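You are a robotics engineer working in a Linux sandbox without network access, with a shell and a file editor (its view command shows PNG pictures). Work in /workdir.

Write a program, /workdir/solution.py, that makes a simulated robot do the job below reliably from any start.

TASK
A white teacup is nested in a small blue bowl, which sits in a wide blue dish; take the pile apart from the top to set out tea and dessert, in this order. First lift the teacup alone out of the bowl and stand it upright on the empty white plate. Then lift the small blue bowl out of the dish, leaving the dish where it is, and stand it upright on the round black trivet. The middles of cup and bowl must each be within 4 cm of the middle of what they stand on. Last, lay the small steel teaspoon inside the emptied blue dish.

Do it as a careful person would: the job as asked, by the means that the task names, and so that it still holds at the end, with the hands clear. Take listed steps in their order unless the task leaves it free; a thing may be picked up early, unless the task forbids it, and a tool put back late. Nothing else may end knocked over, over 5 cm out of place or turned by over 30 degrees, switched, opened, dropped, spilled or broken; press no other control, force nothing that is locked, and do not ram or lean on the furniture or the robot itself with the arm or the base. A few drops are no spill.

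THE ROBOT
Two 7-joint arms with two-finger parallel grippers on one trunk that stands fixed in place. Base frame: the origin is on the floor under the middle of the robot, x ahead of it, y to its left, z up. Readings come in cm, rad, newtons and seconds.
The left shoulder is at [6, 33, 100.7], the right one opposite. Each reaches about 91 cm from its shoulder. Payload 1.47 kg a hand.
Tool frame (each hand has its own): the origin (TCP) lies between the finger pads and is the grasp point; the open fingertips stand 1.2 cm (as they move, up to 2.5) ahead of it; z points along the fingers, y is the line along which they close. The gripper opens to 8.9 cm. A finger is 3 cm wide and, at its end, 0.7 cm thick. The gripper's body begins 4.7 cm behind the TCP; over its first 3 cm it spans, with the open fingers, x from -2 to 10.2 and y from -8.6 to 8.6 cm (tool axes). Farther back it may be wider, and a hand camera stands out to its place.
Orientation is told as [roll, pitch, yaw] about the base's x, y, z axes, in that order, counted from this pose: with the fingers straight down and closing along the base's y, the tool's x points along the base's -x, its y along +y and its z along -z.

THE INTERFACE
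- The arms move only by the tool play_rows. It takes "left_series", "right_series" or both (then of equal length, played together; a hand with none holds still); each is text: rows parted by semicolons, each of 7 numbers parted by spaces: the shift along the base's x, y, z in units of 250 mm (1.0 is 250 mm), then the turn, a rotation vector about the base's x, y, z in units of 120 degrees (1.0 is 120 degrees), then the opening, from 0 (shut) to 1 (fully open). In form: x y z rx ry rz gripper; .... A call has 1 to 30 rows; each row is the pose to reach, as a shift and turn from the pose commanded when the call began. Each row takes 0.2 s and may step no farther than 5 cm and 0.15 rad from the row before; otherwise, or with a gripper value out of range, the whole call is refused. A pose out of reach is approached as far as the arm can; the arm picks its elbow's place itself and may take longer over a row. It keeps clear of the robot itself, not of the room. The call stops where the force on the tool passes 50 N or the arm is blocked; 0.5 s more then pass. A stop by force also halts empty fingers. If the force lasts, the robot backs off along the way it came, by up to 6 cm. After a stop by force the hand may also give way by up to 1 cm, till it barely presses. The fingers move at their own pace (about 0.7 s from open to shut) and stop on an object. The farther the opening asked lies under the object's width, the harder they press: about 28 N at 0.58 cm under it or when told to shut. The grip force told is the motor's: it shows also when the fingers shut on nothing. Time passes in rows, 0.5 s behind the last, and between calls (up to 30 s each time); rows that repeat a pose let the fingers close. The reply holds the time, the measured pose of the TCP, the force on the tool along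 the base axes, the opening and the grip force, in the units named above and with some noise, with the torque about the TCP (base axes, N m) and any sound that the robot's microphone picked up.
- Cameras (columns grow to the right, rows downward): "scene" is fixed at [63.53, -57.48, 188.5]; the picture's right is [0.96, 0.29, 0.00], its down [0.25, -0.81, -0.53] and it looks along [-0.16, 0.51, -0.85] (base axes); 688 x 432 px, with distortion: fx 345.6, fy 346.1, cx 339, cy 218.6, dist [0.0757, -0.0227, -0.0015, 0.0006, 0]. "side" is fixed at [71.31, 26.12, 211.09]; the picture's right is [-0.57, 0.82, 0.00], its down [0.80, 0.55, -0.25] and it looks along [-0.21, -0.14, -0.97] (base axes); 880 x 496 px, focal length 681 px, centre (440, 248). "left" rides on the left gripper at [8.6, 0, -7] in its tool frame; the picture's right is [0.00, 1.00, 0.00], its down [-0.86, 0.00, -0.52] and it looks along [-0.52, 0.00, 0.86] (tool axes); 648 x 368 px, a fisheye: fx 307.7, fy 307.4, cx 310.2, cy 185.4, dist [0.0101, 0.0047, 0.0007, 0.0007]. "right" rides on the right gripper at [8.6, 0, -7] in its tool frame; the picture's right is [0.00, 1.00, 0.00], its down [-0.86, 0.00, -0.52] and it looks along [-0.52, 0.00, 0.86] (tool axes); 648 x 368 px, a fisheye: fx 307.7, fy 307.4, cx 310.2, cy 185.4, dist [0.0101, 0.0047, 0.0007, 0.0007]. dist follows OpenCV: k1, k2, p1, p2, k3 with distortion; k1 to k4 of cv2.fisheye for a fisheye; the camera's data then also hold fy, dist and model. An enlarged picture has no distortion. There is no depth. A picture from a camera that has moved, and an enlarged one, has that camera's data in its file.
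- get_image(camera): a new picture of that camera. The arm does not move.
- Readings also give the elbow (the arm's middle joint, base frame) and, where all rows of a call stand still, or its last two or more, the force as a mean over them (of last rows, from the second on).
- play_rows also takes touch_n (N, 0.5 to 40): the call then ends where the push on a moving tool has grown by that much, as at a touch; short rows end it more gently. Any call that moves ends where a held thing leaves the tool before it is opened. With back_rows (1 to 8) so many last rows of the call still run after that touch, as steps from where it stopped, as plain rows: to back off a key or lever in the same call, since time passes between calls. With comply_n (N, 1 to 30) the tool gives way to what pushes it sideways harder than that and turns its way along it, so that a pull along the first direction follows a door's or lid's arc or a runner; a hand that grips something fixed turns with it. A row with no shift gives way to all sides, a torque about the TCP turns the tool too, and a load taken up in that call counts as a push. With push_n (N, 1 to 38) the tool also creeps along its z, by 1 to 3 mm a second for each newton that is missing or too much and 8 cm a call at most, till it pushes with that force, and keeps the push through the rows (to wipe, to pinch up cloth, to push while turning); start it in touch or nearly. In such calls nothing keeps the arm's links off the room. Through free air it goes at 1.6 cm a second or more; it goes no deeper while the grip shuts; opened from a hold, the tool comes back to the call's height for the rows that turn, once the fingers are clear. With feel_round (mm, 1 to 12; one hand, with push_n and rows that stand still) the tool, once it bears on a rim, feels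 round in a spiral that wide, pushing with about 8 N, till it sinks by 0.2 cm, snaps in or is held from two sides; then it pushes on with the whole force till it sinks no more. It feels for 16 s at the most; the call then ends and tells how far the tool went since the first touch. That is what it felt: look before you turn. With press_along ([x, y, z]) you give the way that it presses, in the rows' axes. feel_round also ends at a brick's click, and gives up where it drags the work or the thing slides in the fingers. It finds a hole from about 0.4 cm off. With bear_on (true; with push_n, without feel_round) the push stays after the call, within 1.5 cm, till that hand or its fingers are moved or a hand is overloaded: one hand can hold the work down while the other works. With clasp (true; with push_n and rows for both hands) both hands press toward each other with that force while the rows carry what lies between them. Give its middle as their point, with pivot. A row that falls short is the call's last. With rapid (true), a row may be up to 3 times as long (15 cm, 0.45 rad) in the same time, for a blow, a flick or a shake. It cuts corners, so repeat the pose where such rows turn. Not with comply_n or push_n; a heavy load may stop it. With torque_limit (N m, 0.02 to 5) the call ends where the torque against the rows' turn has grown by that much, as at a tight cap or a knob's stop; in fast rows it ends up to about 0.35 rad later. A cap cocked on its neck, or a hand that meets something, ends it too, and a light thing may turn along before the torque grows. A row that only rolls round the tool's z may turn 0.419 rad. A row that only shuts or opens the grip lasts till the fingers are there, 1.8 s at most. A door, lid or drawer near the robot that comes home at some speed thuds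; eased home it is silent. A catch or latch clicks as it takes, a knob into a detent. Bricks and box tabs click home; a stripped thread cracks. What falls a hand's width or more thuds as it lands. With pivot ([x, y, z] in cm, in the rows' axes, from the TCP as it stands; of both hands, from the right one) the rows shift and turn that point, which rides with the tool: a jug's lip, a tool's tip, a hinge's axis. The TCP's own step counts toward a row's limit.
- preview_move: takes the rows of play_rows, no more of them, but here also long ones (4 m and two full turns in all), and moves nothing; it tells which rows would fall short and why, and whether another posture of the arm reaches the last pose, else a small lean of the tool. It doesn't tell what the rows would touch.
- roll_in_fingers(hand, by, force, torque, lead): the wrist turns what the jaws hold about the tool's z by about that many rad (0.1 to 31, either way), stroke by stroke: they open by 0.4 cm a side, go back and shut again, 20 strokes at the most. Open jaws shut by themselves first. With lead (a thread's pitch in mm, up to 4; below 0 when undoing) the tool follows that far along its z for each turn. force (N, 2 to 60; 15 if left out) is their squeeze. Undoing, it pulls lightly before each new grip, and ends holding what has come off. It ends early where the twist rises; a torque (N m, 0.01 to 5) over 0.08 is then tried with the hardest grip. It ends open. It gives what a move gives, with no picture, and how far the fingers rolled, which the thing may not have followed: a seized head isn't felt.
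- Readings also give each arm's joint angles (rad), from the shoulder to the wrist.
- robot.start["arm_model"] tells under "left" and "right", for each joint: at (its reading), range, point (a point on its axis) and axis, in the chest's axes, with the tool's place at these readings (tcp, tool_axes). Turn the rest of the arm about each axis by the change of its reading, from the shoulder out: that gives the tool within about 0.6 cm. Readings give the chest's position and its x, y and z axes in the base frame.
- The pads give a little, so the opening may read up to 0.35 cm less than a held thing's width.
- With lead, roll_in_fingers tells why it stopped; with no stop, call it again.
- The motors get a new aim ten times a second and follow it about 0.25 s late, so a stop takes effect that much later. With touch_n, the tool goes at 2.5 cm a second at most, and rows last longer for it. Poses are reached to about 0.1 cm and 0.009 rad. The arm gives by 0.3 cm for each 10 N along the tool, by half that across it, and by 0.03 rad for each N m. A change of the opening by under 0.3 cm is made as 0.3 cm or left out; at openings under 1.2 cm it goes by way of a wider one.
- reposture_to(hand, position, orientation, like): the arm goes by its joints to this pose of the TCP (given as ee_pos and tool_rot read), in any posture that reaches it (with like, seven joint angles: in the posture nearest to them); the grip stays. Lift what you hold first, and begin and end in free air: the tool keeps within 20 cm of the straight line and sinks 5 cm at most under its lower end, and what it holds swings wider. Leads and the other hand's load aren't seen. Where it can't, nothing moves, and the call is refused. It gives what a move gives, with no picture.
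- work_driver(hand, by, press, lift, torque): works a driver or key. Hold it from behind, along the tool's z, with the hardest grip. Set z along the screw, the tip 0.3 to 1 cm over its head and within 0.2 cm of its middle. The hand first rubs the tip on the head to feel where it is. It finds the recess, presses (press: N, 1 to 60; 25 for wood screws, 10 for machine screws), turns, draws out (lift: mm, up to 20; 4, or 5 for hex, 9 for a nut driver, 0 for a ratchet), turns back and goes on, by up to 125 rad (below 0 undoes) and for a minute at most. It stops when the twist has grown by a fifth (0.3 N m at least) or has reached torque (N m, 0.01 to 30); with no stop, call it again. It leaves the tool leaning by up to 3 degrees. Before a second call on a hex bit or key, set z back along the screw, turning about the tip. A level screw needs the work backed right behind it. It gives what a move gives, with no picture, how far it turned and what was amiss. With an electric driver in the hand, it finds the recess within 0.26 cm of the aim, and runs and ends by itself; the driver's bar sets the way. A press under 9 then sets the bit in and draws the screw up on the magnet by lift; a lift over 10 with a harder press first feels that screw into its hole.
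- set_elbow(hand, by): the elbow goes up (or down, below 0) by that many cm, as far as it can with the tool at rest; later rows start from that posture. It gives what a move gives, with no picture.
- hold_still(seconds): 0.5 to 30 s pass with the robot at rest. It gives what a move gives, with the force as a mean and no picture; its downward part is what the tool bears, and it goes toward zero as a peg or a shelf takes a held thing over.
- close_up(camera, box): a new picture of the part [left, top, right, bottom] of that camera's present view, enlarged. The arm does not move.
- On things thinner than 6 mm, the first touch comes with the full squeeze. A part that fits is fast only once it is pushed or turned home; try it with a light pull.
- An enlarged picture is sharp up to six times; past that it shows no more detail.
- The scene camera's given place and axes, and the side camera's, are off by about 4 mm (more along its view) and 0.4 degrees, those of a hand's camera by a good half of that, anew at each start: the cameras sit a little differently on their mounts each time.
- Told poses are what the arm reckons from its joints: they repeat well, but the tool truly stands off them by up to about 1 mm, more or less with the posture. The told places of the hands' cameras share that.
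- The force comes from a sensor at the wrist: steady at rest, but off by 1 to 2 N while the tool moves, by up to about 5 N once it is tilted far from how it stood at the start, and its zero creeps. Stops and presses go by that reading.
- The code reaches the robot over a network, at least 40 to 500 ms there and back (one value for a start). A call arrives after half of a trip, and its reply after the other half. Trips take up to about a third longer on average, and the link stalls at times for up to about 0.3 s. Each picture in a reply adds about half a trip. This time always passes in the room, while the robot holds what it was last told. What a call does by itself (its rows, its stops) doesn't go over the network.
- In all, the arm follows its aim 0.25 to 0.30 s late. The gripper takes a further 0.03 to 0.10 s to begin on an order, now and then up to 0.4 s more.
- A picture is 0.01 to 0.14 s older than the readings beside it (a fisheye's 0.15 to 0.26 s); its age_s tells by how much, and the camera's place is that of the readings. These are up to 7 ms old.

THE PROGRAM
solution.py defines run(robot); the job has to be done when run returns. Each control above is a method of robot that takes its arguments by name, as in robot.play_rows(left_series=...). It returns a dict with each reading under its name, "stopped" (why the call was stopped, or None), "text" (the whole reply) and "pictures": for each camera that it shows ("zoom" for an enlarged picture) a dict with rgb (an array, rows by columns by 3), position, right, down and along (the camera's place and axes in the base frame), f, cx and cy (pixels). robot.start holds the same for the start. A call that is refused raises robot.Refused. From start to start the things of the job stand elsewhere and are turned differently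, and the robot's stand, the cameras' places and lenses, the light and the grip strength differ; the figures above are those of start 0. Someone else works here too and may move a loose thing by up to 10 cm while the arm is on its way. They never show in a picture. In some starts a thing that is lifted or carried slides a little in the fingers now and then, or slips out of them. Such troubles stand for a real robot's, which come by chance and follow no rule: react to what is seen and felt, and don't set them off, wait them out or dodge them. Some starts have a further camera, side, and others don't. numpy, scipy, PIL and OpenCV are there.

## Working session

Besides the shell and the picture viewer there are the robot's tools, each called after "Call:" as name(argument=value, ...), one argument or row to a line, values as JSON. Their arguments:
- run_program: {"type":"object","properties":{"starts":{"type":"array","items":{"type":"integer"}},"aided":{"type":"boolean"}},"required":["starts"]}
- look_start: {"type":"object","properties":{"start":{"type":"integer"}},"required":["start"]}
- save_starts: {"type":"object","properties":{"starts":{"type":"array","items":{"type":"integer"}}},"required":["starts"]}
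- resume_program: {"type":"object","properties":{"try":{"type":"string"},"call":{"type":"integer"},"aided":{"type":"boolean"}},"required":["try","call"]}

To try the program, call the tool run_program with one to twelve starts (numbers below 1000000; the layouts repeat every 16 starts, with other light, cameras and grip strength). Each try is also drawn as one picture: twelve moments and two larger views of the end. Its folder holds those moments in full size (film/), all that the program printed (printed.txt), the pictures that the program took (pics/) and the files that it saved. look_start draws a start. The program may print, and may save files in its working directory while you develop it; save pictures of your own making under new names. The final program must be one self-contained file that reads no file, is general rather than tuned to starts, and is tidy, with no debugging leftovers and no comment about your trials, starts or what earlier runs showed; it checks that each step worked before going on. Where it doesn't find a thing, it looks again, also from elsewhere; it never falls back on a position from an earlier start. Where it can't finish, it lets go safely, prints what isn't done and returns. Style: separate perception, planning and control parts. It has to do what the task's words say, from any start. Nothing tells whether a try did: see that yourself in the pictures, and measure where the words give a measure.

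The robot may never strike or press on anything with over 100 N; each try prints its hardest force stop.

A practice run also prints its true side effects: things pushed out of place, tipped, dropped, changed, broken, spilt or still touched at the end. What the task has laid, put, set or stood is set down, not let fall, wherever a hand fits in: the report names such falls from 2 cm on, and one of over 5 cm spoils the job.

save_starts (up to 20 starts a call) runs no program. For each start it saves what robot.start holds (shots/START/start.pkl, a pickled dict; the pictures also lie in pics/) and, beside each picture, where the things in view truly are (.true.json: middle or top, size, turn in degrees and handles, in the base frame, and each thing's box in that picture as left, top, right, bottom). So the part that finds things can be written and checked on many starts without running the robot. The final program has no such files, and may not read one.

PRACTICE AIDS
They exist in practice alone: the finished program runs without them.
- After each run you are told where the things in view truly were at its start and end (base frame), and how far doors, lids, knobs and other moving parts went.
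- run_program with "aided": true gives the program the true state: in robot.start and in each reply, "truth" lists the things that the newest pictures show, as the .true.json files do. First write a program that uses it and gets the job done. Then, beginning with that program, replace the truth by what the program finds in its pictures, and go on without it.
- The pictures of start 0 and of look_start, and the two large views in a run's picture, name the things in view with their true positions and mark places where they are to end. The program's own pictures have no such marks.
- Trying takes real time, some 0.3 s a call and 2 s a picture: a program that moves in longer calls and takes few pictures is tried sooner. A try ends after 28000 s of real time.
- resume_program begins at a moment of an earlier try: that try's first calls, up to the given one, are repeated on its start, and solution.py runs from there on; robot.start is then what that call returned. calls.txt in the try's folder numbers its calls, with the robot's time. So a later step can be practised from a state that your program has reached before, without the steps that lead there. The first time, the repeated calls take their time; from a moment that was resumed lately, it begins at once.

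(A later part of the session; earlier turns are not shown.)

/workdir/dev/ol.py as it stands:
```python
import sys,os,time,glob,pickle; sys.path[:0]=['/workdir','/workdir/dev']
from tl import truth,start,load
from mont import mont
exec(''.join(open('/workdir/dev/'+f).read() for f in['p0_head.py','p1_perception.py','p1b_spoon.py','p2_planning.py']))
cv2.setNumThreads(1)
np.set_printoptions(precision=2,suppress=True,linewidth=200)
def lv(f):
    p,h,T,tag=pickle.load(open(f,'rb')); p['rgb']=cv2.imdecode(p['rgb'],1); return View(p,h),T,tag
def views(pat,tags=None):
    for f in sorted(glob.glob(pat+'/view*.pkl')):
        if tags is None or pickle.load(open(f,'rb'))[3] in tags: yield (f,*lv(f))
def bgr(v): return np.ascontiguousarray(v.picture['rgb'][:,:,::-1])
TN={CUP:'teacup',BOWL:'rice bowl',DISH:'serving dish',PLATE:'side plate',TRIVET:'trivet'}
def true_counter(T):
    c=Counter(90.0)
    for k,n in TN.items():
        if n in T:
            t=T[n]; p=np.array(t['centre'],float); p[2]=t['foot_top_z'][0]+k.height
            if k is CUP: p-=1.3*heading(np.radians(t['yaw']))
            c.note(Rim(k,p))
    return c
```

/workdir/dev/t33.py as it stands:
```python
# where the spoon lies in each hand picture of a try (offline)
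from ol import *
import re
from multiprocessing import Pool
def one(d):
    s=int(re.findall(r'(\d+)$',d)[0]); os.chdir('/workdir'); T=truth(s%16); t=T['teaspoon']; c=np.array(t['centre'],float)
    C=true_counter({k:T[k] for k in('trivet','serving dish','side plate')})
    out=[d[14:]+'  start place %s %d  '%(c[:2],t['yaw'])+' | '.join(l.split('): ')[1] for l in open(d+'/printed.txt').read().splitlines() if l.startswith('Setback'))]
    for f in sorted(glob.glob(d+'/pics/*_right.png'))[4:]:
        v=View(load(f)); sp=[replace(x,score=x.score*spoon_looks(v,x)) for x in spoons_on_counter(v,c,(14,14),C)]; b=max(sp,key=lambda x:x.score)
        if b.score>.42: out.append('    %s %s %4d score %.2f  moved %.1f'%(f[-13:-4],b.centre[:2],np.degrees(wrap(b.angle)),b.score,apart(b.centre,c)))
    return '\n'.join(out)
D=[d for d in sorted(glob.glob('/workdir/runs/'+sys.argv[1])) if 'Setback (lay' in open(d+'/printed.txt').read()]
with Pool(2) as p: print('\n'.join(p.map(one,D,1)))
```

```bash
cd /workdir && cmp solution.py runs/027_start550062/solution.py && echo same; for p in "slipped" "no longer under" "Not done"; do echo "$p: tries $(grep -l "$p" runs/02[67]*/printed.txt | wc -l), times $(cat runs/02[67]*/printed.txt | grep -c "$p")"; done; cd dev; OMP_NUM_THREADS=1 python3 t33.py '027*' | cut -c1-110
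```

```text
same
slipped: tries 6, times 8
no longer under: tries 4, times 4
Not done: tries 0, times 0
027_start330017  start place [ 68.1 -43.7] -121  it is no longer under the hand
    068_right [ 68.03 -43.58] -121 score 0.76  moved 0.1
    077_right [ 72.7  -52.28] -117 score 0.49  moved 9.7
    081_right [ 73.13 -51.83] -119 score 0.49  moved 9.6
027_start440000  start place [ 61.7 -38.1] -44  it is no longer under the hand
    065_right [ 62.08 -38.18]  -44 score 0.63  moved 0.4
    068_right [ 61.66 -37.73]  -44 score 0.52  moved 0.4
    072_right [ 55.19 -45.27]  -35 score 0.73  moved 9.7
    076_right [ 55.46 -44.98]  -34 score 0.79  moved 9.3
    080_right [ 55.56 -44.75]  -36 score 0.70  moved 9.1
027_start440017  start place [ 68.1 -43.7] -121  it is no longer under the hand | it slipped out of the finger
    066_right [ 68.61 -43.56] -122 score 0.69  moved 0.5
    074_right [ 61.68 -44.45] -122 score 0.72  moved 6.5
    078_right [ 61.53 -44.54] -121 score 0.72  moved 6.6
    091_right [ 61.65 -44.01] -115 score 0.74  moved 6.5
    095_right [ 61.71 -43.98] -115 score 0.74  moved 6.4
027_start440034  start place [ 56.7 -38.6] -33  it slipped out of the fingers
    056_right [ 56.46 -38.78]  -34 score 0.51  moved 0.3
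    062_right [ 56.63 -38.97]  -32 score 0.73  moved 0.4
    066_right [ 56.6  -38.74]  -32 score 0.70  moved 0.2
    070_right [ 56.78 -38.61]  -31 score 0.71  moved 0.1
    084_right [ 54.24 -35.87]  -25 score 0.82  moved 3.7
    087_right [ 54.27 -35.89]  -25 score 0.81  moved 3.6
027_start550062  start place [ 57.8 -30.8] -74  it slipped out of the fingers
    065_right [ 57.43 -30.38]  -74 score 0.70  moved 0.6
    069_right [ 57.62 -30.47]  -74 score 0.79  moved 0.4
    073_right [ 57.63 -30.53]  -74 score 0.70  moved 0.3
    087_right [ 57.49 -29.82]  -74 score 0.69  moved 1.0
    091_right [ 57.5  -29.78]  -75 score 0.67  moved 1.1
```

View /workdir/runs/027_start550062/film.png

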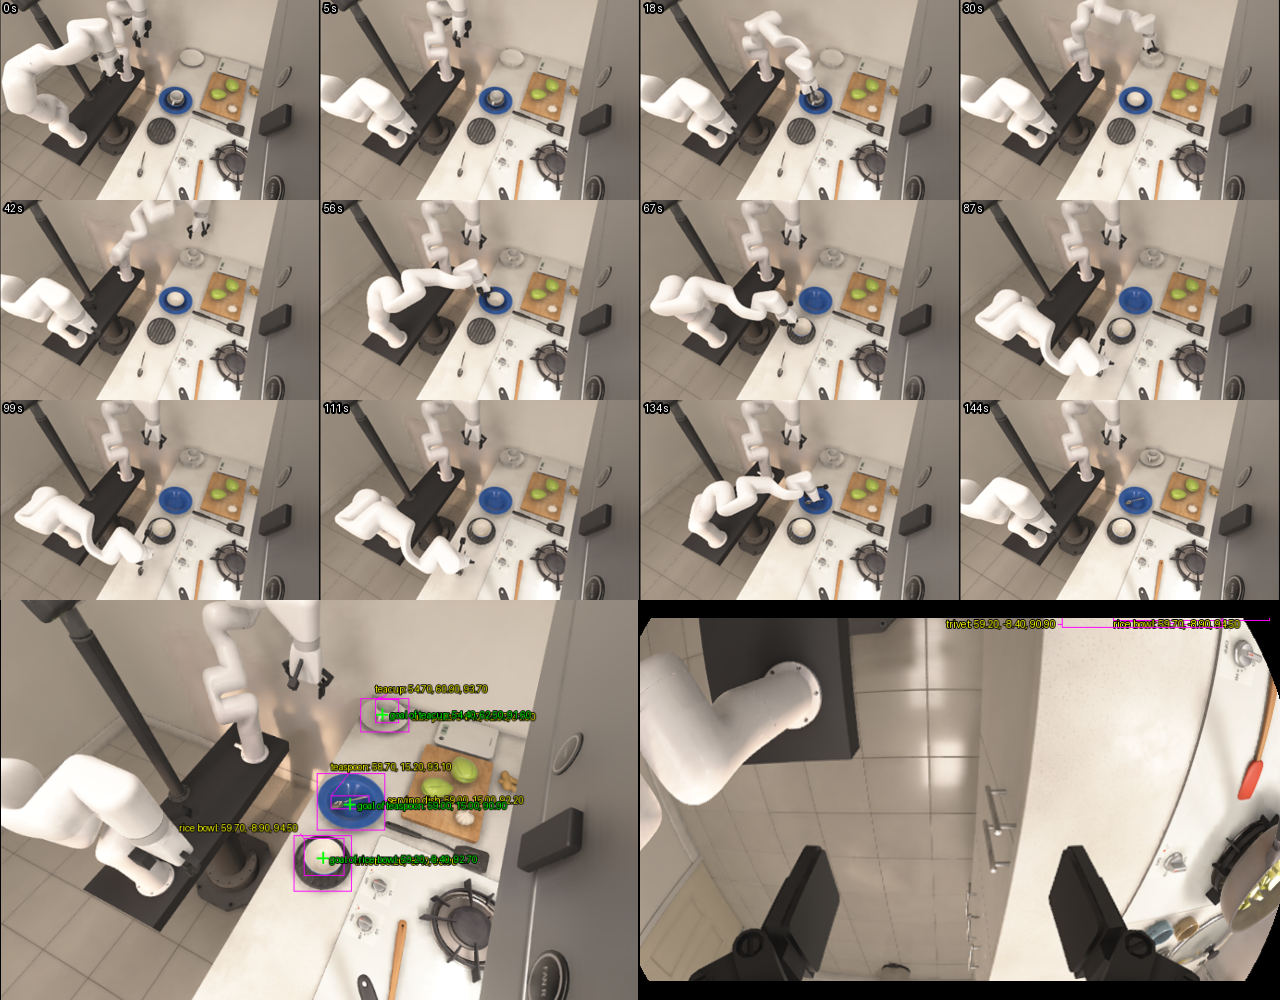

